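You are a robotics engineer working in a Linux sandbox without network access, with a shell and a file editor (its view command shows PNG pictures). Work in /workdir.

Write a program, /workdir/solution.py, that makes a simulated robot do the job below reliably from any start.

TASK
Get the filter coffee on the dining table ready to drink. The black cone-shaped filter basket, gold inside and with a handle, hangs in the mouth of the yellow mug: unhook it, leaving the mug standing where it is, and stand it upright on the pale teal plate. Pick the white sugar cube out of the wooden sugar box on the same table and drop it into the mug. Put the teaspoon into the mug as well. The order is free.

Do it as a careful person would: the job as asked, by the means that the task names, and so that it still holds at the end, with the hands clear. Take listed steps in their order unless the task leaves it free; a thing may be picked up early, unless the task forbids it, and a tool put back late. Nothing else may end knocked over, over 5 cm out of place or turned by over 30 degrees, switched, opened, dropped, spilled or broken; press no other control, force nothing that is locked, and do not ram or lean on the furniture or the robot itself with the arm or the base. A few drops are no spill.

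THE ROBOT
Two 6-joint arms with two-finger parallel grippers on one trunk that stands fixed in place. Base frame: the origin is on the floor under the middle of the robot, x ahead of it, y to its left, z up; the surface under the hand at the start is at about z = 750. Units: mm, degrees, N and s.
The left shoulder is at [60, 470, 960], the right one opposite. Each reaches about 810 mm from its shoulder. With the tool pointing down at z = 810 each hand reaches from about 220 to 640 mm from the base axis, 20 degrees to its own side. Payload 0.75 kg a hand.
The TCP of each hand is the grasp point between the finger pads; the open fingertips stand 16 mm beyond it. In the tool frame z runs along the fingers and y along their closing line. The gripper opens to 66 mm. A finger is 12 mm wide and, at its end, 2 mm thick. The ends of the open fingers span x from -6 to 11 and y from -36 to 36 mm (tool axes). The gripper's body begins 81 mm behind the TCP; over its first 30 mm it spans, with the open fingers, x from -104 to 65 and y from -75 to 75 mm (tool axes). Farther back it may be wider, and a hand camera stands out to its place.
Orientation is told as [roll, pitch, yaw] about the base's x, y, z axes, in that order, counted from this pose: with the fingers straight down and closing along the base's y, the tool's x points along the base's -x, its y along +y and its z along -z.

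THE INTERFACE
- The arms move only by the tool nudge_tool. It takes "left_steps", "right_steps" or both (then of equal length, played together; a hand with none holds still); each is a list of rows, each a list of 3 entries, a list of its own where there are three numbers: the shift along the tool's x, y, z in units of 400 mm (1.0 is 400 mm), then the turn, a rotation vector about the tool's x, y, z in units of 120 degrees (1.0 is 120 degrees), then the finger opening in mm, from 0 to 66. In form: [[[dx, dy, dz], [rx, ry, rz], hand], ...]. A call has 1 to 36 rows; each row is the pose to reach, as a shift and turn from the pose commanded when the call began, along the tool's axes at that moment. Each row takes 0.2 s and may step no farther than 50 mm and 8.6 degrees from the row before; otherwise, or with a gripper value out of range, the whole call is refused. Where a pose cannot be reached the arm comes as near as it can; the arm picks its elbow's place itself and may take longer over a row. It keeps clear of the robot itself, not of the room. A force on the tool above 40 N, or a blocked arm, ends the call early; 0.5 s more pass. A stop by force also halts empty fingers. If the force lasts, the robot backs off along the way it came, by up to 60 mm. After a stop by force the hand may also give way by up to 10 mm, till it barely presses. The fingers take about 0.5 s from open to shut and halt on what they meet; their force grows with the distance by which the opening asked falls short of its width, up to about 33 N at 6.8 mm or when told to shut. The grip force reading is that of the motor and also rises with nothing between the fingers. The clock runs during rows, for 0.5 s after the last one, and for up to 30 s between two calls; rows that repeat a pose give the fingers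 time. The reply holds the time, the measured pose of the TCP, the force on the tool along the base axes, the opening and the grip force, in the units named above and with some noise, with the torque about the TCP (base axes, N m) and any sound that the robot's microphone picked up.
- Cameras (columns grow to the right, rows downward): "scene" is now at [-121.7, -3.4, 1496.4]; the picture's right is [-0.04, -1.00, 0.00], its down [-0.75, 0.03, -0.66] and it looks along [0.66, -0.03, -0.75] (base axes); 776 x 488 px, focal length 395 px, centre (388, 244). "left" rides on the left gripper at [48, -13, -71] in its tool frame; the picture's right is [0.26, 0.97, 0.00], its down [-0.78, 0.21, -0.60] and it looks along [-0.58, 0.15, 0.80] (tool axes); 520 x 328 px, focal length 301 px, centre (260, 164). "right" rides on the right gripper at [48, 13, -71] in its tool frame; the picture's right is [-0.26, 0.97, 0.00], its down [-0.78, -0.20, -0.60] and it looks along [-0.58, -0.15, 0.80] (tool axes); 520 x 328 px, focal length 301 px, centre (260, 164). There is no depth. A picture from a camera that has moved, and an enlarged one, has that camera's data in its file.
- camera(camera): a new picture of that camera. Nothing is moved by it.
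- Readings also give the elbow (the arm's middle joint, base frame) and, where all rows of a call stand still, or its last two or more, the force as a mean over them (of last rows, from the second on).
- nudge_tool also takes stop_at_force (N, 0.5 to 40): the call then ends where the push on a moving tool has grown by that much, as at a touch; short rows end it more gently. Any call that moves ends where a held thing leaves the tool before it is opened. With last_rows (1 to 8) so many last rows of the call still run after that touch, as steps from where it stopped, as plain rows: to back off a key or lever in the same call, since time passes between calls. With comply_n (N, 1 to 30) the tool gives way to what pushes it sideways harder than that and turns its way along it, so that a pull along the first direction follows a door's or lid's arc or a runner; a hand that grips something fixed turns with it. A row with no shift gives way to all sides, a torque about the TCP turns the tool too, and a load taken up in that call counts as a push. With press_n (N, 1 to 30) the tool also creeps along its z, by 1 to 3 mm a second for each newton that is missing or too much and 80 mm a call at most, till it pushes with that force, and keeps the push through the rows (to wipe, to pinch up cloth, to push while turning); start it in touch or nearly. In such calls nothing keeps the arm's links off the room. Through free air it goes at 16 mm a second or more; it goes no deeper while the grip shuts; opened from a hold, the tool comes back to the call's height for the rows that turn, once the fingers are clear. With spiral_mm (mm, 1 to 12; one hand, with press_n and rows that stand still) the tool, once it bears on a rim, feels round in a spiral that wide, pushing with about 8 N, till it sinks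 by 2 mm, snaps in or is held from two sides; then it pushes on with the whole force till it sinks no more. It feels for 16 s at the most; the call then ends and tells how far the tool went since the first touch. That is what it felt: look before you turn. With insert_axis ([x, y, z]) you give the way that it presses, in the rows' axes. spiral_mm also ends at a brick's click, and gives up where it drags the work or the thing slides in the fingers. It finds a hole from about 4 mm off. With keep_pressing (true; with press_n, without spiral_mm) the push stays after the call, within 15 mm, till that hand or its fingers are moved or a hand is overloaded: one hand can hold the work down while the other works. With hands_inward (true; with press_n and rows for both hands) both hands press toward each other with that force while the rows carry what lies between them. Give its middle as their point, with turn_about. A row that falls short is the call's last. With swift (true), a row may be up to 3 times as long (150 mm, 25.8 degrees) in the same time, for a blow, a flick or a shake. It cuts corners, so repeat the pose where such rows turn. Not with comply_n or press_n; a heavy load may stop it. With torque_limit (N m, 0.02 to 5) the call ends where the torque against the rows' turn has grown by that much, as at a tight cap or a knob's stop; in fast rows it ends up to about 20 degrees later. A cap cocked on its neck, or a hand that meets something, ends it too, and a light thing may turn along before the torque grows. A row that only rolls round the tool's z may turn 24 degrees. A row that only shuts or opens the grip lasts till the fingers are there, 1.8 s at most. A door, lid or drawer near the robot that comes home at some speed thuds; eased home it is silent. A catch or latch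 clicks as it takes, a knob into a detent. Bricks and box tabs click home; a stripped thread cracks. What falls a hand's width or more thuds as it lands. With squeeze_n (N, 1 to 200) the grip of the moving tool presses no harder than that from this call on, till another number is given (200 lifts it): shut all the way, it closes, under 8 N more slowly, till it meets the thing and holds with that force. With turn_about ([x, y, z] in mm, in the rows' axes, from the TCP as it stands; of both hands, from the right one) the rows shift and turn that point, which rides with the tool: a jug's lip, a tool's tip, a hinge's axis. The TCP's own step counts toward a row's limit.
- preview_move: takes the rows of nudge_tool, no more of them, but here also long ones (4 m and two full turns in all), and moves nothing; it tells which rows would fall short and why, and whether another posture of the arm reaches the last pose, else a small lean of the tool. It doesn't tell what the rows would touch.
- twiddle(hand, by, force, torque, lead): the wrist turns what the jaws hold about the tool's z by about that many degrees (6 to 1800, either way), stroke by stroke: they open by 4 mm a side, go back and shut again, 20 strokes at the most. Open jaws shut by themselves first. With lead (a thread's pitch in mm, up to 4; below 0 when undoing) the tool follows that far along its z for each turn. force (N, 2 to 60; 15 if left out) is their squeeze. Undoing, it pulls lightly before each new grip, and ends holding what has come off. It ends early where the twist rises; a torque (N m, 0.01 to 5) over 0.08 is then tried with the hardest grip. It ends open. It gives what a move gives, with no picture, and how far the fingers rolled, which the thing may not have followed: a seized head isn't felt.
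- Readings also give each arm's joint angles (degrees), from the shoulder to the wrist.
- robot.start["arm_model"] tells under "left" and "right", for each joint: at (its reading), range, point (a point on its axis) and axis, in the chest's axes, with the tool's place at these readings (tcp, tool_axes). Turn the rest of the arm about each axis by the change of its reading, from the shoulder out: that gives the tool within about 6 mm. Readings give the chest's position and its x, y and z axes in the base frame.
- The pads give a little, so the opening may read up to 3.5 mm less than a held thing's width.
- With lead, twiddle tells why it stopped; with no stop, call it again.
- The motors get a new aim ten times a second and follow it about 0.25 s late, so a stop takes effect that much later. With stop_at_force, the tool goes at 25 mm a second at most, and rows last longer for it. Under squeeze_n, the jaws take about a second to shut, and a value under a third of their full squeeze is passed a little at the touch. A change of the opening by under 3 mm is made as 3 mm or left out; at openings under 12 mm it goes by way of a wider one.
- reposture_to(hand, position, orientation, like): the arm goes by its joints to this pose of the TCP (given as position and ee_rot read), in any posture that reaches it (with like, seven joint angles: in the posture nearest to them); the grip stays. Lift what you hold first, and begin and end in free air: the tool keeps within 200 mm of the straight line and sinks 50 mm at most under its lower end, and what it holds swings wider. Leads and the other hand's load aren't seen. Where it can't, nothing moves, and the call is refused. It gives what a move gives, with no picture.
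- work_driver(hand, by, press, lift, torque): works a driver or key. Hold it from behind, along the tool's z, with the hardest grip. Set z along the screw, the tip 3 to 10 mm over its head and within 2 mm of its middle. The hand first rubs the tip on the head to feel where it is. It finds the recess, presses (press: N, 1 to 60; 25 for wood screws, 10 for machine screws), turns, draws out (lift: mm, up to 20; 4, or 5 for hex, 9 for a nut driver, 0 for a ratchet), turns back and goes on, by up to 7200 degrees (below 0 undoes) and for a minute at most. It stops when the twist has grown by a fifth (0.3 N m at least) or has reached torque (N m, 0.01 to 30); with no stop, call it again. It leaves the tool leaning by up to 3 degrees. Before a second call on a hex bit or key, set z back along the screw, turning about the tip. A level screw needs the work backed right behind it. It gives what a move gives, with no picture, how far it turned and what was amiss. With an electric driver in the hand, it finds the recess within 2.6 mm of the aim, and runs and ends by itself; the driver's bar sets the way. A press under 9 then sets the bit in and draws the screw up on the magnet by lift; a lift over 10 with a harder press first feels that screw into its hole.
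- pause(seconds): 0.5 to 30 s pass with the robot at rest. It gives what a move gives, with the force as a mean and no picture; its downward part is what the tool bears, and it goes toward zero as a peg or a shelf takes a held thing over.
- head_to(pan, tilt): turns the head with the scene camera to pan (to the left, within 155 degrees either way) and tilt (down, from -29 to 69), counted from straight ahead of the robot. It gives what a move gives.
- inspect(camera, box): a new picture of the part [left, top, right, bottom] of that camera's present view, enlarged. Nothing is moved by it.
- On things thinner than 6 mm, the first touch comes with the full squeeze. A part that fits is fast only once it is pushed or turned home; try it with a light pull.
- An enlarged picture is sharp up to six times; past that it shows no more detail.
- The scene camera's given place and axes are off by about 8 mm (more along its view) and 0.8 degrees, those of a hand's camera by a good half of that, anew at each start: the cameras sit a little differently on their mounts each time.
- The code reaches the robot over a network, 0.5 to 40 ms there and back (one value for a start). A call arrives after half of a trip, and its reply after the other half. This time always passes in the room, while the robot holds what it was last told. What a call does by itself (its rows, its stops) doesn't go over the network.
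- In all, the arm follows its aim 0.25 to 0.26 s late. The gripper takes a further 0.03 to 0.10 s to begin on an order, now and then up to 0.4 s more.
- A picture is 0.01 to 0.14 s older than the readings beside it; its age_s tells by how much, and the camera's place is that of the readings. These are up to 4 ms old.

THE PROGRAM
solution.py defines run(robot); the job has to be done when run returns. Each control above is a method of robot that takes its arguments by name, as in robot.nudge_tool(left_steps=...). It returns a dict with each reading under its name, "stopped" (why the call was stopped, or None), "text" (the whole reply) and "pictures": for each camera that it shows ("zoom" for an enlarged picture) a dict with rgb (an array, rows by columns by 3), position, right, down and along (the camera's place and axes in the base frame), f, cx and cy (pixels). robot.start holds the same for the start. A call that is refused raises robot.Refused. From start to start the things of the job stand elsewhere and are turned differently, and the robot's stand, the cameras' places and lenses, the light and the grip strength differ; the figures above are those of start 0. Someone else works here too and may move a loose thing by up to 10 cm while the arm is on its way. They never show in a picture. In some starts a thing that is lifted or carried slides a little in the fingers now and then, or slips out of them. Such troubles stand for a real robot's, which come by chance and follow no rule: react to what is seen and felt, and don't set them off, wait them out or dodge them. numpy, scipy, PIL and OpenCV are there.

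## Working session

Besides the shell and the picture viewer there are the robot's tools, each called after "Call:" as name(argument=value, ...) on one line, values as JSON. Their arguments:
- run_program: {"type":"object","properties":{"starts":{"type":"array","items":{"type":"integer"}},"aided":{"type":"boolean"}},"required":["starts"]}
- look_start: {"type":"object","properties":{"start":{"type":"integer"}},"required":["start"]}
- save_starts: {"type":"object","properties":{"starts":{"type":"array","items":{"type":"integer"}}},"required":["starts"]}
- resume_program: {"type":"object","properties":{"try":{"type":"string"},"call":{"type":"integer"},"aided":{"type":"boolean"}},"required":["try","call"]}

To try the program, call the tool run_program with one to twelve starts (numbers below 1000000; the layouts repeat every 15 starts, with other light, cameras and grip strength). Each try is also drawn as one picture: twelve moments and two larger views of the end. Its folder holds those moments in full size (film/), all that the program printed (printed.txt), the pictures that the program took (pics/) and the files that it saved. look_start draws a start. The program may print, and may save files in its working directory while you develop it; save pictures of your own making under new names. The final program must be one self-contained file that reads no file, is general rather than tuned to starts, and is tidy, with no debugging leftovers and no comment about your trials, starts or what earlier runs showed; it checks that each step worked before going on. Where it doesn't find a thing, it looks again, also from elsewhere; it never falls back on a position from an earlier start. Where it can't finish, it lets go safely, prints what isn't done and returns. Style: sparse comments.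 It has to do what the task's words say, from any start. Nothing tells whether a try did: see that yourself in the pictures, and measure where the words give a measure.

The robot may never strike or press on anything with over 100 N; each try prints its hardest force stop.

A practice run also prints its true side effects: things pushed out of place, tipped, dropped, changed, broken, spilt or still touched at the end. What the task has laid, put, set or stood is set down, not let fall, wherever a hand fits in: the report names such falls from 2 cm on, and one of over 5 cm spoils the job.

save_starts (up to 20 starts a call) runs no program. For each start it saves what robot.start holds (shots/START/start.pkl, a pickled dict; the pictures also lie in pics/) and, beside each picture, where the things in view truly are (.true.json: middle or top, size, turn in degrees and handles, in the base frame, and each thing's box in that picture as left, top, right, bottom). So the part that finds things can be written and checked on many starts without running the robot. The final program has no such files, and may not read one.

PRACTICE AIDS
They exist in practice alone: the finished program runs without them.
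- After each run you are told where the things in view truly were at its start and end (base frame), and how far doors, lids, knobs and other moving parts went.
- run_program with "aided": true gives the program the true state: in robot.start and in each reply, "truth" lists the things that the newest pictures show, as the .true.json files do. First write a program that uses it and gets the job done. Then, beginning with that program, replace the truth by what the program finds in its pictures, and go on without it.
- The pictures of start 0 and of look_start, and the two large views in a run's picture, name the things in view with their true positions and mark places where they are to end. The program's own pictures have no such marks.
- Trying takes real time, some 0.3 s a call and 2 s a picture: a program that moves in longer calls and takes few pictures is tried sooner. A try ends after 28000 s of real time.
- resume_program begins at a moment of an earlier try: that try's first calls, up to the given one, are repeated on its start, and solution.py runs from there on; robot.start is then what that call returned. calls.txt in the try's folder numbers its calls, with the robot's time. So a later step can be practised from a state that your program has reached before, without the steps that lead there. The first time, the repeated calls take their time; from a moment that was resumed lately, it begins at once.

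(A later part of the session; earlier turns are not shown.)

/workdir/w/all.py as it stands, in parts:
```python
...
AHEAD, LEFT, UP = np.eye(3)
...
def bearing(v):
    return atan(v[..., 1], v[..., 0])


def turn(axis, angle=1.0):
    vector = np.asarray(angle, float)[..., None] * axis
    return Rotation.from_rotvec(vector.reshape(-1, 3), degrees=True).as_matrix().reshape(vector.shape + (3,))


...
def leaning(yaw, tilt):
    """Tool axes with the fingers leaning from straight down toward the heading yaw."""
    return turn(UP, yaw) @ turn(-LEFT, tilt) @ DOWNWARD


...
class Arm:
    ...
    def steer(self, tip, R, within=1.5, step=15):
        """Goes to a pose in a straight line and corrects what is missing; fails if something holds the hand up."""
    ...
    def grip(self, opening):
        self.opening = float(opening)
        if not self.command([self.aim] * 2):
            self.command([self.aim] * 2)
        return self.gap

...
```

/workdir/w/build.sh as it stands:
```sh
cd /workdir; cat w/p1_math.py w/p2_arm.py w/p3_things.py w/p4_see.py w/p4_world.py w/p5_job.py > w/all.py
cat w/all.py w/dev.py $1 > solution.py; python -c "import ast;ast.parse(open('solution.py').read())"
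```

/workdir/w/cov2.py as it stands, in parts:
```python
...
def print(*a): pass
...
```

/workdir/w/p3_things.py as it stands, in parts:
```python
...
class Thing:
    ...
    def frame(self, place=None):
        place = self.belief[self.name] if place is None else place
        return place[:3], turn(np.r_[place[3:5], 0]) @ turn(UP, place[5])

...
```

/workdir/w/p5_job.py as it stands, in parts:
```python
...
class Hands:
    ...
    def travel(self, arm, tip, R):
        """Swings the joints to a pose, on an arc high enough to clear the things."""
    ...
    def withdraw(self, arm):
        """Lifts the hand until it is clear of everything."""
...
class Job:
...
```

```bash
cd /workdir; cat w/p4_see.py w/p4_world.py w/dev.py; cat w/ed.py
```

```text
def sample(image, pixels):
    return cv2.remap(image, pixels.astype(np.float32), None, cv2.INTER_LINEAR)


def slopes_of(image, blur):
    """Change across and down, scaled to the height of a sharp step."""
    smooth = cv2.GaussianBlur(image, (0, 0), blur)
    return [cv2.Sobel(smooth, -1, *way, scale=np.hypot(blur, 0.9) / 3.2) for way in ((1, 0), (0, 1))]


class View:
    """A picture, with the camera's true pose as a function of the belief."""

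    def __init__(self, picture, camera, name):
        self.camera, self.name = camera, name
        self.logs = np.log(picture["rgb"].astype(np.float32) + 25)
        self.size = np.array(self.logs.shape[1::-1])
        self.focal, self.centre = picture["f"], np.array([picture["cx"], picture["cy"]]) - 0.5
        self.open = np.ones(self.size[::-1], np.uint8)

    def project(self, points, camera=None):
        eye, axes = camera or self.camera()
        seen = (points - eye) @ axes
        return self.centre + self.focal * seen[..., :2] / np.maximum(seen[..., 2:], 1)

    def scale(self, points):
        eye, axes = self.camera()
        return self.focal / np.maximum((points - eye) @ axes[:, 2], 30)

    def normals(self, points, directions):
        """Pixels of points on an outline, and the way into it."""
        pixels, farther = self.project(np.array([points, points + 0.1 * directions]))
        return pixels, unit(farther - pixels) @ [[0, -1], [1, 0]]

    def paint(self, mask, corners, value):
        eye, axes = self.camera()
        depth = (corners - eye) @ axes[:, 2] - 5
        front, back = np.nonzero(np.outer(depth > 0, depth <= 0))
        share = depth[front] / (depth[front] - depth[back])
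        cuts = corners[front] + (corners[back] - corners[front]) * share[:, None]
        if depth.max() > 0:
            pixels = self.project(np.r_[corners[depth > 0], cuts])
            cv2.fillConvexPoly(mask, cv2.convexHull(pixels.round().astype(np.int32)), value)

    def box_round(self, points, margin):
        pixels, margins = self.project(points), margin * self.scale(points)[:, None]
        low = np.clip((pixels - margins).min(0), 0, self.size - 40)
        return np.r_[low, np.clip((pixels + margins).max(0), low + 40, self.size)].astype(int).tolist()

    def evidence(self, contrast, free, shrink, width):
        """For 16 ways into a thing: maps of how much each pixel speaks for or against such an edge near it."""
        image = cv2.resize(self.logs @ CONTRASTS[contrast], None, fx=shrink, fy=shrink, interpolation=cv2.INTER_AREA)
        free = cv2.resize(free, image.shape[::-1], interpolation=cv2.INTER_AREA)
        across, down = slopes_of(image, 0.7)
        steep, way = np.hypot(across, down), np.arctan2(down, across)
        floor = 1.5 * np.median(steep)
        strength = np.clip((steep - floor) / (steep + 0.3), 0, 1) * (free > 0.99)
        maps = []
        for angle in np.arange(16, dtype=np.float32) * np.pi / 8:
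            agreement = np.cos(way - angle)
            agreement = agreement * (agreement if contrast == ANY else agreement.clip(0))
            maps.append(cv2.dilate(strength * np.square(agreement**2), np.ones((width, width))))
        return [(maps[k] - np.maximum(maps[k - 4], maps[k - 12]) / 2 - 0.2) * free for k in range(16)]

    def search(self, thing, free, places, reach, unlikely):
        """Slides the outline over a grid round each of the places; gives the best scores and their places."""
        eye, axes = self.camera()
        pitch = thing.STEP * np.median(self.scale(places[:, :3] + UP * thing.HEIGHT))
        shrink = min(1, 4 / pitch)
        lens = np.r_[shrink * np.c_[self.focal * np.eye(2), self.centre + 0.5 - 0.5 / shrink], [UP]] @ axes.T
        marks = np.arange(-reach, reach + 0.1, thing.STEP)
        grid, maps, costs, found = level_grid(marks, marks), {}, {}, []
        for place in places:
            origin, R = thing.frame(place)
            points, directions, contrasts = thing.outline(eye, place, every=3)
            points = origin + points @ R.T
            ways = (bearing(self.normals(points, directions @ R.T)[1]) / 22.5).round().astype(int) % 16
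            scores = np.zeros(grid.shape[:2], np.float32)
            for point, way, contrast in zip(points + grid[0, 0] - eye, ways, contrasts):
                if contrast not in maps:
                    maps[contrast] = self.evidence(contrast, free, shrink, 5 if pitch > 3 else 3)
                warp = lens @ np.c_[AHEAD * thing.STEP, LEFT * thing.STEP, point]
                scores += cv2.warpPerspective(maps[contrast][way], warp, scores.shape, flags=cv2.WARP_INVERSE_MAP)
            if tuple(origin) not in costs:
                costs[tuple(origin)] = unlikely(thing, origin + grid)
            scores = scores / len(points) - costs[tuple(origin)]
            found.append((scores.max(), place + np.r_[grid.reshape(-1, 3)[scores.argmax()], 0, 0, 0]))
        return sorted(found, key=lambda match: -match[0])[:3]

    def match(self, thing, free, slopes, reach):
        """Finds the edge beside each point of the outline; gives their misfits and the shares seen and borne out."""
        own, directions, contrasts = thing.outline(self.camera()[0])
        pixels, normals = self.normals(thing.placed(own), directions @ thing.frame()[1].T)
        scale = self.scale(thing.placed(own))
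        rough = np.hypot(thing.ROUGH * scale, 0.7)
        reach = np.maximum(reach * scale, 3 * rough)
        shares = np.linspace(-1, 1, 61)
        probes = pixels[:, None] + (shares * reach[:, None])[..., None] * normals[:, None]
        across, down = ((sample(slope, probes) * CONTRASTS[contrasts][:, None]).sum(-1) for slope in slopes)
        inward = across * normals[:, :1] + down * normals[:, 1:]
        inward = np.where(contrasts[:, None] == ANY, abs(inward), inward)
        peaks = (inward >= np.roll(inward, 1, 1)) & (inward > np.roll(inward, -1, 1)) & (abs(shares) < 1)
        clear = sample(free, probes) > 0.99
        strength = (inward - abs(down * normals[:, :1] - across * normals[:, 1:])).clip(0) * peaks * clear
        chosen = (np.sqrt(strength) * np.exp(-shares**2)).argmax(1)
        rows = np.arange(len(own))
        edges, strength, miss = probes[rows, chosen], strength[rows, chosen], shares[chosen] * reach
        trust = strength.clip(0, 0.5) * 2 / (1 + (3 * miss / reach)**2)
        weights = np.sqrt(trust * 16 / len(own)) / rough

        def misfits():
            return ((self.project(thing.placed(own)) - edges) * normals).sum(1) * weights

        borne_out = (strength > 0.25) & (abs(miss) < 1.5 * rough)
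        return misfits, clear[:, 30].mean(), borne_out.sum() / max(1, clear[:, 30].sum())


def pose_of(picture):
    axes = Rotation.from_matrix(np.c_[picture["right"], picture["down"], picture["along"]]).as_matrix()
    return np.array(picture["position"], float), axes


class HandCamera:
    """Knows where a camera sits on its hand, from how the fingers look in its pictures."""

    def __init__(self, arm):
        self.arm, self.whole = arm, arm.robot.start["pictures"][arm.side]
        (eye, axes), (tip, R) = pose_of(self.whole), arm.read
        self.told, self.axes = (eye - tip) @ R, R.T @ axes
        self.seat, self.seat_cost = self.told, 0

    def pose(self):
        tip, R = self.arm.pose()
        return tip + R @ self.seat, R @ self.axes

    def finger_corners(self, side):
        """Corners of a fingertip and the ways of the edges that run back from them, from the tips' middle."""
        corners = np.array([[5, 2.45, 0], [5, 0, 0], [-4.5, 0, 0], [-1.24, 2.04, -17.34]]) + LEFT * self.arm.gap / 2
        ways = np.array([[0.21, 0.42, -1], [0.193, 0.108, -1], [-0.37, 0.1, -1]])
        return corners * [1, side, 1], ways * [1, side, 1]

    def seat_by_fingers(self, picture):
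        view, lines = self.view(picture), []
        for side in (-1, 1):
            (outer, near, far, hole), (outer_way, near_way, far_way) = self.finger_corners(side)
            lines += [np.linspace(near, far, 10), np.linspace(outer, outer + 24 * outer_way, 16),
                      np.linspace(far, far + 26 * far_way, 16), np.linspace(hole, hole + 14 * far_way, 10),
                      np.linspace(hole, hole + 8 * near_way, 8)]
        points = np.concatenate([line[1:-1] for line in lines])
        farther = np.concatenate([line[2:] for line in lines])
        camera = self.told, self.axes
        normals = unit(view.project(farther, camera) - view.project(points, camera)) @ [[0, -1], [1, 0]]
        slopes = slopes_of(view.logs.mean(-1), 2.5)
        ways = np.array([self.axes[:, 0], self.axes[:, 1], -unit(self.told)])

        def cost(shifts):
            pixels = view.project(points - (shifts @ ways)[:, None], camera)
            inward = abs(sum(sample(slope, pixels) * normal for slope, normal in zip(slopes, normals.T)))
            return -(inward / (inward + 0.3)).mean(-1)

        shift, least = best_of(cost, (-15, -15, -28), (15, 15, 28), 12000)
        if least < self.seat_cost:
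            self.seat, self.seat_cost = self.told + shift @ ways, least

    def view(self, picture):
        view, (tip, R) = View(picture, self.pose, self.arm.side), self.arm.pose()
        for corners, ways in map(self.finger_corners, (-1, 1)):
            view.paint(view.open, tip + np.r_[corners, corners[:3] + ways * [[62], [80], [80]]] @ R.T, 0)
        return view


class World:
    """What is known of the things on the table, and the means of looking for them."""

    TILES = combinations((320, 520, 720), (-300, -100, 100, 300), (TABLE,)).T
    TILE = 110
    AREA = level_grid(np.arange(150, 1100, 5), np.arange(-600, 600, 5), TABLE)

    def __init__(self, robot):
        self.robot, self.belief, self.scene = robot, Belief(), robot.start["pictures"]["scene"]
        self.belief.add("scene", [8, 8, 8, 0.7, 0.7, 0.7])
        self.arms = [Arm(robot, side, self.belief) for side in ("left", "right")]
        self.cameras = {arm: HandCamera(arm) for arm in self.arms}
        self.things = [kind(self.belief) for kind in (Basket, Mug, Box, Plate, Spoon, Cube)]
        self.basket, self.mug, self.box, self.plate, self.spoon, self.cube = self.things
        self.top = np.ones(self.AREA.shape[:2], np.float32)

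    def clearance(self, points, ignore=()):
        room = [solid_distance(points[..., 0] - 180, points[..., 2] - 835)]
        room += [thing.distance(points) for thing in self.things[:4] if thing.known and thing not in ignore]
        return np.min(room, 0)

    def boxed(self, thing, spot):
        return thing is self.cube and spot[2] > TABLE + Box.FLOOR / 2

    def free(self, view, thing, spot):
        """Where in a picture the thing could show."""
        mask = np.full_like(view.open, not self.boxed(thing, spot))
        if self.boxed(thing, spot):
            view.paint(mask, self.box.placed(rectangle(Box.INNER - 2, Box.HEIGHT)), 1)
        else:
            for other in self.things[:self.things.index(thing)]:
                foot = other.HEIGHT / 3 * (thing is self.cube)  # the cube may lie in front of it
                if other.known:
                    view.paint(mask, other.placed(np.maximum(other.BODY * 1.03, [-np.inf, -np.inf, foot])), 0)
        return cv2.erode(mask & view.open, np.ones((7, 7)), borderValue=0).astype(np.float32)

    def on_top(self, spots):
        return sample(self.top, (spots - self.AREA[0, 0])[..., :2] / 5)

    def unlikely(self, thing, spots):
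        """Penalty on places that are off the table, in the box's walls or away from where the thing was."""
        cost = 0.2 * (1 - self.on_top(spots))
        if self.boxed(thing, spots[0, 0]):
            cost = cost + (self.box.distance(spots) < 3)
        return cost + thing.known * 0.001 * np.minimum(50, norm(spots - thing.origin))

    def search(self, view, thing, spots, reach):
        """Best matches near the spots, however it is turned; without spots, near where it is and as it is turned."""
        now = self.belief[thing.name]
        places = [[*rest, now[5]] for spot in spots for rest in thing.rests(spot)] or [now]
        count = int(min(180 if len(spots) else 12, thing.SYMMETRY / 2) / thing.YAW_STEP)
        turns = np.outer(np.arange(-count, count + 1), [0, 0, 0, 0, 0, thing.YAW_STEP])
        places = (np.array(places)[:, None] + turns).reshape(-1, 6)
        return view.search(thing, self.free(view, thing, places[0]), places, reach, self.unlikely)

    def fit(self, view, thing, place):
        """Draws the outline from a place onto the edges near it, and leaves the belief as it was."""
        belief, before = self.belief, self.belief.state()
        free, slopes = self.free(view, thing, place), slopes_of(view.logs, 1.2)
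        belief.restart(thing.name, place, thing.SPREAD)
        fresh = belief.state()
        for steps in (2.5, 2, 1.5, 1, 0.6, 0):
            misfits, shown, proof = view.match(thing, free, slopes, steps * thing.STEP)
            belief.update(fresh, misfits, (view.name, thing.name))
        after, (belief.mean, belief.cov) = belief.state(), before
        return (shown > thing.SHOWN) * proof * shown**0.25, shown, proof, misfits, after

    def see(self, view, thing, spots=(), reach=60):
        """Searches a picture for a thing and, if it is there, corrects the belief by it."""
        belief, matches = self.belief, self.search(view, thing, spots, reach)
        score = matches[0][0]
        places = [place for other, place in matches if other > score - 0.1] + [belief[thing.name]] * thing.known
        fits = [self.fit(view, thing, place) for place in places]
        _, shown, proof, misfits, moved = max(fits, key=lambda fit: fit[0])
        self.last = dict(score=score, seen=shown, borne=proof, surprise=0, place=moved[0][belief.part[thing.name]], known=thing.known)  # DEV
        least_shown, least_proof = np.multiply(thing.STRICTER, len(spots) > 0) + (thing.SHOWN, thing.PROOF)
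        if shown < least_shown or proof < least_proof or score < 0.25 * shown * thing.PROOF:
            return False
        belief.loosen(thing.name, np.array(thing.SPREAD) / 60)
        before, belief.mean = belief.state(), moved[0].copy()
        surprise = -norm(misfits())**2
        for _ in range(3):
            belief.update(before, misfits, (view.name, thing.name))
        change = belief.mean - before[0]
        surprise += change @ np.linalg.pinv(before[1], hermitian=True) @ change + norm(misfits())**2
        self.last["surprise"] = surprise * thing.known  # DEV
        if surprise > 25 or not thing.known:
            belief.mean, belief.cov = moved
            belief.loosen(view.name, np.repeat([1.5, 0.2], 3) * (thing.known and view.name != "scene"))
        thing.known = True
        thing.examine(view)
        return True

    def picture(self, camera, box=None):
        if box is None:
            return self.robot.camera(camera=camera)["pictures"][camera]
        return self.robot.inspect(camera=camera, box=box)["pictures"]["zoom"]

    def face_table(self):
        """Turns the head to the table and takes the largest bright patch for its top."""
        self.robot.head_to(pan=0, tilt=50)
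        self.scene = self.picture("scene")
        view = self.scene_view(self.scene)
        red = sample(view.logs[..., 0], view.project(self.AREA))
        bright = cv2.erode((red > np.percentile(red, 80) - 0.3).astype(np.uint8), np.ones((7, 7)))
        patches = cv2.findContours(bright, cv2.RETR_EXTERNAL, cv2.CHAIN_APPROX_SIMPLE)[0]
        self.top = cv2.fillConvexPoly(0 * self.top, cv2.convexHull(max(patches, key=cv2.contourArea)), 1)

    def scene_view(self, picture):
        eye, axes = pose_of(picture)
        return View(picture, lambda: (eye + self.belief["scene"][:3], turn(self.belief["scene"][3:]) @ axes), "scene")

    def zoom(self, points, margin):
        return self.scene_view(self.picture("scene", self.scene_view(self.scene).box_round(points, margin)))

    def check(self, thing, spot=None):
        """Looks with the scene camera near a spot, or near where the thing was."""
        spot = thing.origin if spot is None else spot
        reach, margin = (80, 80) if thing is self.cube else (self.TILE, self.TILE + 25)
        view = self.zoom(np.array(thing.rests(spot))[:, :3] + UP * thing.HEIGHT / 2, margin)
        return self.see(view, thing, [spot], reach)

    def find(self, thing):
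        """Looks with the scene camera where the thing was, then all over the table."""
        if thing.known and self.check(thing):
            return True
        thing.known, thing.hints, view = False, [], self.zoom(self.TILES, self.TILE)
        for _ in range(3):
            spot = self.search(view, thing, self.TILES, self.TILE)[0][1][:3]
            if self.check(thing, spot):
                return True
            thing.hints.append(spot)
            view.paint(view.open, spot + ring(self.TILE, 0), 0)
        return False

    def survey(self, arm):
        """Finds the errors of an arm and its camera from the open fingers and the large things in view."""
        camera, picture = self.cameras[arm], self.picture(arm.side)
        camera.seat_by_fingers(picture)
        view = camera.view(picture)
        return any([self.see(view, thing) for thing in self.things[:4] if thing.known and len(self.sight(arm, thing))])

    def sight(self, arm, thing):
        """The points of a thing's outline that a hand's camera should see; none if they are too few."""
        view = self.cameras[arm].view(self.cameras[arm].whole)
        points = thing.placed(thing.outline(view.camera()[0])[0])
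        shown = sample(self.free(view, thing, thing.origin), view.project(points)[None])[0] > 0.5
        return points[shown & (shown.mean() > 1.4 * thing.SHOWN)]

    def hand_zoom(self, arm, points, margin):
        camera = self.cameras[arm]
        return camera.view(self.picture(arm.side, camera.view(camera.whole).box_round(points, margin)))

    def confirm(self, arm, thing):
        """Follows a thing with a hand's camera; fails if it is not where it ought to show."""
        points = self.sight(arm, thing)
        return not len(points) or self.see(self.hand_zoom(arm, points, 22), thing)

    def mouth(self):
        """Brightness in and round the mouth of the mug, as the scene camera sees it."""
        middle = self.mug.origin + UP * Mug.HEIGHT
        view, marks = self.zoom(middle[None], 80), np.arange(-60, 60.0)
        logs = sample(view.logs[..., 0], view.project(middle + level_grid(marks, marks)))
        return cv2.GaussianBlur(logs - np.median(logs), (0, 0), 1.5)




import pickle, time, traceback
np.set_printoptions(precision=1, suppress=True, linewidth=200)
class Log:
    def __init__(s,robot,verbose=True): s._r=robot; s.start=robot.start; s.Refused=robot.Refused; s.log=[('start',{},robot.start,None)]; s.v=verbose; s.truth=None; s.now={}; s._tag=None; s.see(robot.start)
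    def tag(s,t): s._tag=t
    def see(s,r):
        if r.get('truth'):
            old=s.truth or {}; s.truth=dict(old)
            for t in r['truth']:
                o=s.now.get(t['name']); s.truth[t['name']]=t
                if o and (np.abs(np.array(o['centre'])-t['centre']).max()>1.5 or abs(o['tilt']-t['tilt'])>1 or abs(o['yaw']-t['yaw'])>2): print('      *',t['name'],t['centre'],'yaw',t['yaw'],'tilt',t['tilt'],t['foot_top_z']); s.now[t['name']]=t
                elif not o: s.now[t['name']]=t
    def __getattr__(s,n):
        f=getattr(s._r,n)
        def g(**kw):
            r=f(**kw); s.log.append((n,kw,r,s._tag))
            if s.v and n=='nudge_tool':
                for side in('left','right'):
                    if side+'_steps' in kw:
                        R=Rotation.from_euler("xyz", r[side + "_ee_rot"], degrees=True).as_matrix() @ DOWNWARD
                        print('  #%d t%.1f'%(len(s.log)-1,r['time']),side[0],len(kw[side+'_steps']),r[side+'_position']+R@TIP,r[side+'_ee_rot'],'F',r[side+'_ft_force'],'gap',r[side+'_finger_gap'],sys._getframe(2).f_code.co_name,sys._getframe(3).f_code.co_name,sys._getframe(4).f_code.co_name)
            elif n in('camera','inspect'): print('  #%d'%(len(s.log)-1),n,kw['camera'],s._tag)
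            s._tag=None
            if 'time' in r:
                t=[x for x in r['text'].split('\n') if not x.startswith(('left_','right_','chest','head','time','stops so far','stopped in')) and 'joints allow' not in x]
                if t or r['stopped']: print('  #%d !!'%(len(s.log)-1),r['stopped'],t)
            s.see(r); return r
        return g
    def save(s):
        out=[]
        for n,kw,r,tag in s.log:
            r=dict(r)
            if r.get('pictures'): r['pictures']={k:{**p,'rgb':cv2.imencode('.png',p['rgb'])[1]} for k,p in r['pictures'].items()}
            out.append((n,kw,r,tag))
        pickle.dump(out,open('log.pkl','wb'))
import sys, builtins
_trace=[]
def print(*a):
    t=' '.join(str(x) for x in a); _trace.append(t)
    if t.startswith(('Done','Not done','cpu','!')) or '!!' in t: builtins.print(t[:230])
_see=World.see
def see(w,v,t,spots=(),reach=60):
    ok=_see(w,v,t,spots,reach); L=w.last; n=len(w.robot.log)-1
    s='%d %s %s %s sc %.2f seen %.2f bo %.2f sur %.0f'%(n,v.name,t.name,'ok' if ok else 'NO',L['score'],L['seen'],L['borne'],L['surprise'])
    print('     SEE',s,w.belief[t.name] if ok else L['place'],w.belief[v.name])
    im=(np.exp(v.logs)-25).round().clip(0,255).astype(np.uint8); place=w.belief[t.name] if ok else L['place']; o,R=t.frame(place)
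    for u in v.project(o+t.outline(v.camera()[0],place,2)[0]@R.T):
        if abs(u).max()<3000: cv2.circle(im,tuple(np.round(u*16).astype(int).tolist()),20,(255,0,0),-1,cv2.LINE_AA,4)
    _rows.append(dict(i=n,cam=v.name,thing=t.name,ok=ok,tag='wide' if len(spots) else 'near',**L,err='',s=s,im=cv2.imencode('.jpg',im)[1]))
    return ok
World.see=see; _rows=[]
_run=run
def run(robot):
    robot=Log(robot)
    try: _run(robot)
    except Exception: print('!'+traceback.format_exc()); raise
    finally: robot.save(); pickle.dump(_rows,open('rows.pkl','wb')); print('cpu',round(time.process_time())); open('trace.txt','w').write('\n'.join(_trace))
def sub(p,*pairs):
    s=open(p).read()
    for a,b in zip(pairs[::2],pairs[1::2]):
        assert s.count(a)==1,(p,a,s.count(a)); s=s.replace(a,b)
    open(p,'w').write(s)
def between(p,a,b,new):
    s=open(p).read(); i=s.index(a); j=s.index(b,i) if b else len(s); open(p,'w').write(s[:i]+new+s[j:])
```

```bash
cd /workdir; sh w/build.sh; wc -l solution.py
```

```text
1388 solution.py
```

Call:
run_program(starts=[52174,52179,101])

```text
start 52174: the program ran to its end; ended at 163 s after 112 calls; force stops 0; side effects: none; picture: runs/041_start52174/film.png
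truly, at the start (base frame, mm): filter basket middle [524.0, -30.0, 882.0], turned 0.0 degrees; teal plate middle [383.0, 158.0, 758.0], turned -88.0 degrees; sugar cube middle [590.0, 140.0, 762.0], turned 0.0 degrees; yellow mug middle [525.0, -30.0, 796.0], turned 0.0 degrees; teaspoon middle [440.0, -180.0, 753.0], turned 90.0 degrees; wooden sugar box middle [605.0, 140.0, 777.0], turned 0.0 degrees
truly, at the end (base frame, mm): filter basket middle [396.0, 169.0, 796.0], turned 47.0 degrees; teal plate middle [383.0, 158.0, 758.0], turned -88.0 degrees; sugar cube middle [515.0, -22.0, 762.0], turned 40.0 degrees; yellow mug middle [525.0, -30.0, 796.0], turned 0.0 degrees; teaspoon middle [518.0, -31.0, 809.0], turned -163.0 degrees
Done.
cpu 22

start 52179: the program ran to its end; ended at 190 s after 119 calls; force stops 0; side effects: none; picture: runs/041_start52179/film.png
truly, at the start (base frame, mm): filter basket middle [524.0, -30.0, 882.0], turned 0.0 degrees; teal plate middle [383.0, 165.0, 758.0], turned -77.0 degrees; sugar cube middle [590.0, 140.0, 762.0], turned 0.0 degrees; yellow mug middle [525.0, -30.0, 796.0], turned 0.0 degrees; teaspoon middle [440.0, -180.0, 753.0], turned 90.0 degrees
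truly, at the end (base frame, mm): filter basket middle [395.0, 185.0, 796.0], turned 55.0 degrees; teal plate middle [383.0, 165.0, 758.0], turned -77.0 degrees; sugar cube middle [530.0, -20.0, 764.0], turned -15.0 degrees; yellow mug middle [525.0, -30.0, 796.0], turned 0.0 degrees; teaspoon middle [492.0, -24.0, 814.0], turned -16.0 degrees
Done.
cpu 32

start 101: the program ran to its end; ended at 152 s after 103 calls; force stops 0; side effects: none; picture: runs/041_start101/film.png
truly, at the start (base frame, mm): filter basket middle [574.0, 20.0, 882.0], turned 0.0 degrees; teal plate middle [426.0, 305.0, 758.0], turned -89.0 degrees; sugar cube middle [640.0, 190.0, 762.0], turned 0.0 degrees; yellow mug middle [575.0, 20.0, 796.0], turned 0.0 degrees; teaspoon middle [490.0, -130.0, 753.0], turned 90.0 degrees
truly, at the end (base frame, mm): filter basket middle [430.0, 318.0, 796.0], turned 59.0 degrees; teal plate middle [426.0, 305.0, 758.0], turned -89.0 degrees; sugar cube middle [578.0, 24.0, 762.0], turned -36.0 degrees; yellow mug middle [575.0, 20.0, 796.0], turned 0.0 degrees; teaspoon middle [556.0, 26.0, 809.0], turned -64.0 degrees
Done.
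cpu 20
```

```bash
cd /workdir; for s in 52174 52179 101; do echo == $s; grep -E "plan|cube (ok|NO)|mouth" runs/041_start$s/trace.txt | cut -c1-200 | head -40; done
```

```text
== 52174
basket plan [1. 0. 0.] right 0.03000642093811761 30.0 [481.6 -75.  901.6] [ 53.8  38.7 -51.  -31.1  70.2 108.7]
     SEE 48 scene cube ok sc 0.58 seen 1.00 bo 0.93 sur 0 [590.  141.6 756.   -0.   -0.    1.4] [-0.1  1.7 -6.8 -0.5  0.7  0.1]
cube plan left 0.11693284026092574 [274.7  20.6   2.2  33.9   1.   -0.2   4.7]
cube plan right 127180.79173824815 [299.3   0.2   1.6  24.3   3.7  -5.    8. ]
     SEE 50 left cube ok sc 0.57 seen 1.00 bo 0.89 sur 1 [589.6 141.1 756.1  -0.   -0.    1.6] [-1.1  1.6 -1.  -0.8  0.9  1.3]
     SEE 52 left cube ok sc 0.59 seen 1.00 bo 0.90 sur 1 [589.4 141.6 756.1  -0.   -0.    1.6] [-1.1  1.4 -0.7 -0.6  1.   1.2]
     SEE 54 left cube ok sc 0.57 seen 1.00 bo 0.93 sur 1 [589.2 141.5 756.1  -0.   -0.    1.5] [-0.9  1.7 -0.  -0.7  1.1  1.3]
mug plan left 0.008854954190494868 [512.9 -28.7 845. ] [-48.4  29.9 -47.1   1.1  36.7  -1.9]
     SEE 65 scene cube NO sc 0.09 seen 0.88 bo 0.25 sur 0 [485.6  -6.8 750.   -0.   -0.   41.2] [ 0.3  2.7 -6.2 -0.5  0.8  0. ]
spoon plan left 668236.0684304734 [62.  0.  0.] [ -59.8    1.2   -0.     0.7   90.  -150.8]
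spoon plan right 0.03204285694494073 [104. 180.  30.] [ 20.7  46.2 -97.2  49.7  37.   74.3]
spoon plan left 716692.1547229438 [62.  0.  0.] [ -55.8    1.1   -0.     0.7   90.  -146.2]
spoon plan right 0.025807858235295335 [104. 180.  30.] [ 15.3  37.6 -79.2  41.6  46.   80.4]
mug plan right 0.023824069963542086 [528.1 -27.3 880. ] [ 54.4  35.9 -57.5 -51.3  45.3  82.6]
mouth [np.int64(2791), np.int64(2287), np.int64(1607)]
== 52179
basket plan [1. 0. 0.] right 0.01557852818001203 -35.0 [481.7  17.  902.2] [ 53.8  38.9 -53.1 -21.3  46.   23.4]
     SEE 53 scene cube ok sc 0.56 seen 1.00 bo 0.88 sur 0 [590.7 141.2 756.   -0.    0.    1.2] [-1.4 -2.1  1.1  0.4 -0.6 -0.2]
cube plan left 0.10682914944864508 [-0.2 16.4  0.6 31.9  0.1  0.1  4.1]
cube plan right 141344.97884760785 [135.9   0.9  -1.6  31.1  -0.6   5.    8. ]
     SEE 55 left cube ok sc 0.53 seen 1.00 bo 0.94 sur 1 [590.9 140.2 756.   -0.    0.    1.2] [-0.6  0.9 -1.5  1.7  1.3  0.4]
     SEE 57 left cube ok sc 0.58 seen 1.00 bo 0.91 sur 1 [591.4 140.1 756.   -0.   -0.    1.4] [-0.6  0.9 -0.8  1.6  1.3  0.4]
     SEE 59 left cube ok sc 0.48 seen 1.00 bo 0.94 sur 1 [591.5 140.1 756.   -0.   -0.    1.2] [-0.6  0.9 -0.7  1.6  1.3  0.4]
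mug plan left 0.008305379675544658 [513.2 -29.  845. ] [-47.6  30.6 -48.3  -1.3  36.   -0.9]
     SEE 74 scene cube NO sc 0.08 seen 0.79 bo 0.30 sur 0 [489.6  -6.1 750.   -0.1  -0.1  37.7] [-1.2  0.1  1.7  0.4 -0.5 -0.4]
spoon plan left 611316.9632592464 [62.  0.  0.] [ -59.1    1.2   -0.    -1.5   89.8 -149.6]
spoon plan right 0.02977134655361741 [104. 180.  30.] [ 18.8  45.7 -96.5  52.5  38.6  70.6]
mug plan right 0.03209903868896591 [496.9 -24.2 879.5] [ 63.2  22.8 -48.  -73.4  73.8 110.9]
mouth [np.int64(1590), np.int64(960), np.int64(527)]
== 101
basket plan [1. 0. 0.] left 0.013674639130288786 -30.0 [566.6  73.9 901.8] [-42.9  36.2 -46.7  18.7  51.1 -51. ]
     SEE 49 scene cube ok sc 0.54 seen 1.00 bo 0.92 sur 0 [639.6 189.4 755.8  -0.   -0.    1.6] [ 2.6  2.6 -4.3 -0.8 -0.3 -0.4]
cube plan left 0.14027636852237785 [ 3.5 26.8 -2.6 30.8 -0.6 -0.2  5.2]
cube plan right 213066.34489213832 [299.1   0.2   1.2  25.9   1.1  -4.9   8. ]
     SEE 51 left cube ok sc 0.56 seen 1.00 bo 0.94 sur 0 [639.3 189.3 755.8  -0.    0.    1.2] [-0.3 -0.2 -0.5 -4.3 -0.2  0. ]
     SEE 53 left cube ok sc 0.52 seen 1.00 bo 0.96 sur 1 [638.9 189.3 755.8  -0.    0.    1.6] [-0.2 -0.4 -0.3 -4.4 -0.2  0. ]
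     SEE 55 left cube ok sc 0.44 seen 1.00 bo 0.92 sur 1 [639.2 189.1 755.8  -0.    0.    1.3] [-0.3 -0.5  0.2 -4.4 -0.2  0. ]
mug plan left 0.015061099492730904 [563.   19.4 845. ] [-43.4  28.5 -44.6   4.7  39.2  -0.4]
     SEE 67 scene cube NO sc 0.06 seen 0.23 bo 0.41 sur 0 [634.7 -14.8 750.1   0.    0.   -4.3] [ 3.2  2.3 -4.  -0.7 -0.3 -0.4]
spoon plan left 683624.6614760034 [62.  0.  0.] [ -55.5    1.1   -0.     4.4   91.4 -144.1]
spoon plan right 0.02642656562063206 [104. 180.  30.] [ 23.2  36.9 -78.3  43.5  43.4  85.3]
mug plan right 0.06057188257138424 [548.9  32.6 878.9] [ 36.6  27.8 -44.8  51.8  38.6 -81.5]
mouth [np.int64(1373), np.int64(655), np.int64(249)]
```

```bash
cd /workdir; cat > w/hack_wall.py <<'EOF'

# practice only: the first cube grasp ends with the cube left at a wall of the box, to try the recovery
_into=Job.into_mug; _done=[]
def into_mug(self,arm,plan):
    if _done or abs(arm.gap-14.8)>2: return _into(self,arm,plan)
    _done.append(1); w=self.world; rng=np.random.default_rng(int(abs(w.robot.start['left_position'][0])*10))
    o,A=w.box.frame(); self.hands.withdraw(arm)
    if A[0,0]<0: A=A@turn(UP,180)
    k=rng.integers(6)
    p=[(rng.uniform(-40,40),38),(rng.uniform(-40,40),-38),(68,rng.uniform(-15,15)),(-68,rng.uniform(-15,15)),(rng.choice([-68,68]),38),(-68,-38)][k]
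    spot=o+A@np.r_[p,0]
    R=leaning(bearing(spot-arm.shoulder),35)@turn(UP,rng.uniform(-20,20))
    self.hands.travel(arm,spot+UP*72,R); arm.steer(spot+UP*68,R)
    print('! hack',k,p,spot); arm.grip(30); arm.opening=0.; arm.grip(0); return False
Job.into_mug=into_mug
Job.place_spoon=lambda self:True
EOF
sh w/build.sh w/hack_wall.py
```

```text
(no output)
```

Call:
run_program(starts=[0,1,2,3,4,5,6,7], aided=true)

```text
start 0: the program ran to its end; ended at 117 s after 88 calls; force stops 0; side effects: none; picture: runs/042_start0/film.png
truly, at the start (base frame, mm): filter basket middle [474.0, -30.0, 882.0], turned 0.0 degrees; teal plate middle [328.0, 269.0, 758.0], turned -30.0 degrees; sugar cube middle [540.0, 140.0, 762.0], turned 0.0 degrees; yellow mug middle [475.0, -30.0, 796.0], turned 0.0 degrees; teaspoon middle [390.0, -180.0, 753.0], turned 90.0 degrees; wooden sugar box middle [555.0, 140.0, 777.0], turned 0.0 degrees
truly, at the end (base frame, mm): filter basket middle [333.0, 286.0, 796.0], turned 68.0 degrees; teal plate middle [328.0, 269.0, 758.0], turned -30.0 degrees; sugar cube middle [462.0, -44.0, 762.0], turned -140.0 degrees; yellow mug middle [475.0, -30.0, 796.0], turned 0.0 degrees; teaspoon middle [390.0, -180.0, 753.0], turned 90.0 degrees
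! hack 0 (-29.41727429365951, 38) [523.1 176.5 750. ]
Done.
cpu 16

start 1: the program ran to its end; ended at 165 s after 123 calls; force stops 0; side effects: none; picture: runs/042_start1/film.png
truly, at the start (base frame, mm): filter basket middle [524.0, -30.0, 882.0], turned 0.0 degrees; teal plate middle [399.0, 262.0, 758.0], turned 176.0 degrees; sugar cube middle [590.0, 140.0, 762.0], turned 0.0 degrees; yellow mug middle [525.0, -30.0, 796.0], turned 0.0 degrees; teaspoon middle [440.0, -180.0, 753.0], turned 90.0 degrees; wooden sugar box middle [605.0, 140.0, 777.0], turned 0.0 degrees
truly, at the end (base frame, mm): filter basket middle [409.0, 278.0, 796.0], turned 61.0 degrees; teal plate middle [399.0, 262.0, 758.0], turned 176.0 degrees; sugar cube middle [493.0, -27.0, 762.0], turned -128.0 degrees; yellow mug middle [525.0, -30.0, 796.0], turned 0.0 degrees; teaspoon middle [440.0, -180.0, 753.0], turned 90.0 degrees
! hack 4 (np.int64(68), 38) [677.  176.2 749. ]
Done.
cpu 26

start 2: the program ran to its end; ended at 131 s after 98 calls; force stops 0; side effects: none; picture: runs/042_start2/film.png
truly, at the start (base frame, mm): filter basket middle [524.0, -30.0, 882.0], turned 0.0 degrees; teal plate middle [350.0, 278.0, 758.0], turned -105.0 degrees; sugar cube middle [590.0, 140.0, 762.0], turned 0.0 degrees; yellow mug middle [525.0, -30.0, 796.0], turned 0.0 degrees; teaspoon middle [440.0, -180.0, 753.0], turned 90.0 degrees; wooden sugar box middle [605.0, 140.0, 777.0], turned 0.0 degrees
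truly, at the end (base frame, mm): filter basket middle [361.0, 281.0, 796.0], turned 58.0 degrees; teal plate middle [350.0, 278.0, 758.0], turned -105.0 degrees; yellow mug middle [525.0, -30.0, 796.0], turned 0.0 degrees; teaspoon middle [440.0, -180.0, 753.0], turned 90.0 degrees
! hack 2 (68, 3.156876258792469) [672.  141.5 749.5]
Done.
cpu 19

start 3: the program ran to its end; ended at 233 s after 147 calls; force stops 0; side effects: none; picture: runs/042_start3/film.png
truly, at the start (base frame, mm): filter basket middle [524.0, 20.0, 882.0], turned 0.0 degrees; teal plate middle [340.0, 212.0, 758.0], turned 174.0 degrees; sugar cube middle [590.0, 190.0, 762.0], turned 0.0 degrees; yellow mug middle [525.0, 20.0, 796.0], turned 0.0 degrees; teaspoon middle [440.0, -130.0, 753.0], turned 90.0 degrees; wooden sugar box middle [605.0, 190.0, 777.0], turned 0.0 degrees
truly, at the end (base frame, mm): filter basket middle [353.0, 203.0, 796.0], turned -32.0 degrees; teal plate middle [340.0, 212.0, 758.0], turned 174.0 degrees; sugar cube middle [529.0, 21.0, 762.0], turned 96.0 degrees; yellow mug middle [525.0, 20.0, 796.0], turned 0.0 degrees; teaspoon middle [440.0, -130.0, 753.0], turned 90.0 degrees
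! hack 2 (68, 6.792701779109887) [671.6 197.  749.1]
Done.
cpu 33

start 4: the program ran to its end; ended at 165 s after 122 calls; force stops 0; side effects: none; picture: runs/042_start4/film.png
truly, at the start (base frame, mm): filter basket middle [524.0, -30.0, 882.0], turned 0.0 degrees; teal plate middle [383.0, 158.0, 758.0], turned -88.0 degrees; sugar cube middle [590.0, 140.0, 762.0], turned 0.0 degrees; yellow mug middle [525.0, -30.0, 796.0], turned 0.0 degrees; teaspoon middle [440.0, -180.0, 753.0], turned 90.0 degrees; wooden sugar box middle [605.0, 140.0, 777.0], turned 0.0 degrees
truly, at the end (base frame, mm): filter basket middle [397.0, 169.0, 796.0], turned 40.0 degrees; teal plate middle [383.0, 158.0, 758.0], turned -88.0 degrees; sugar cube middle [491.0, -28.0, 762.0], turned -138.0 degrees; yellow mug middle [525.0, -30.0, 796.0], turned 0.0 degrees; teaspoon middle [440.0, -180.0, 753.0], turned 90.0 degrees
! hack 4 (np.int64(68), 38) [672.  177.4 749.3]
Done.
cpu 25

start 5: the program ran to its end; ended at 258 s after 163 calls; force stops 0; side effects: none; picture: runs/042_start5/film.png
truly, at the start (base frame, mm): filter basket middle [524.0, -30.0, 882.0], turned 0.0 degrees; teal plate middle [365.0, 266.0, 758.0], turned -75.0 degrees; sugar cube middle [590.0, 140.0, 762.0], turned 0.0 degrees; yellow mug middle [525.0, -30.0, 796.0], turned 0.0 degrees; teaspoon middle [440.0, -180.0, 753.0], turned 90.0 degrees; wooden sugar box middle [605.0, 140.0, 777.0], turned 0.0 degrees
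truly, at the end (base frame, mm): filter basket middle [377.0, 279.0, 796.0], turned 60.0 degrees; teal plate middle [365.0, 266.0, 758.0], turned -75.0 degrees; sugar cube middle [512.0, -25.0, 762.0], turned 132.0 degrees; yellow mug middle [525.0, -30.0, 796.0], turned 0.0 degrees; teaspoon middle [440.0, -180.0, 753.0], turned 90.0 degrees
! hack 5 (-68, -38) [538.4 102.6 750.5]
Done.
cpu 39

start 6: the program ran to its end; ended at 126 s after 89 calls; force stops 0; side effects: none; picture: runs/042_start6/film.png
truly, at the start (base frame, mm): filter basket middle [474.0, -80.0, 882.0], turned 0.0 degrees; teal plate middle [313.0, 134.0, 758.0], turned -30.0 degrees; sugar cube middle [540.0, 90.0, 762.0], turned 0.0 degrees; yellow mug middle [475.0, -80.0, 796.0], turned 0.0 degrees; teaspoon middle [390.0, -230.0, 753.0], turned 90.0 degrees; wooden sugar box middle [555.0, 90.0, 777.0], turned 0.0 degrees
truly, at the end (base frame, mm): filter basket middle [324.0, 155.0, 796.0], turned 60.0 degrees; teal plate middle [313.0, 134.0, 758.0], turned -30.0 degrees; yellow mug middle [475.0, -80.0, 796.0], turned 0.0 degrees; teaspoon middle [390.0, -230.0, 753.0], turned 90.0 degrees
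! hack 1 (32.36277465058295, -38) [589.3  52.6 749.6]
Done.
cpu 18

start 7: the program ran to its end; ended at 274 s after 177 calls; force stops 0; side effects: none; picture: runs/042_start7/film.png
truly, at the start (base frame, mm): filter basket middle [474.0, -30.0, 882.0], turned 0.0 degrees; teal plate middle [307.0, 278.0, 758.0], turned 75.0 degrees; sugar cube middle [540.0, 140.0, 762.0], turned 0.0 degrees; yellow mug middle [475.0, -30.0, 796.0], turned 0.0 degrees; teaspoon middle [390.0, -180.0, 753.0], turned 90.0 degrees; wooden sugar box middle [555.0, 140.0, 777.0], turned 0.0 degrees
truly, at the end (base frame, mm): filter basket middle [318.0, 295.0, 796.0], turned 67.0 degrees; teal plate middle [307.0, 278.0, 758.0], turned 75.0 degrees; sugar cube middle [455.0, -47.0, 764.0], turned -78.0 degrees; yellow mug middle [475.0, -30.0, 796.0], turned 0.0 degrees; teaspoon middle [390.0, -180.0, 753.0], turned 90.0 degrees
! hack 5 (-68, -38) [486.4 101.7 750.7]
Done.
cpu 39
```

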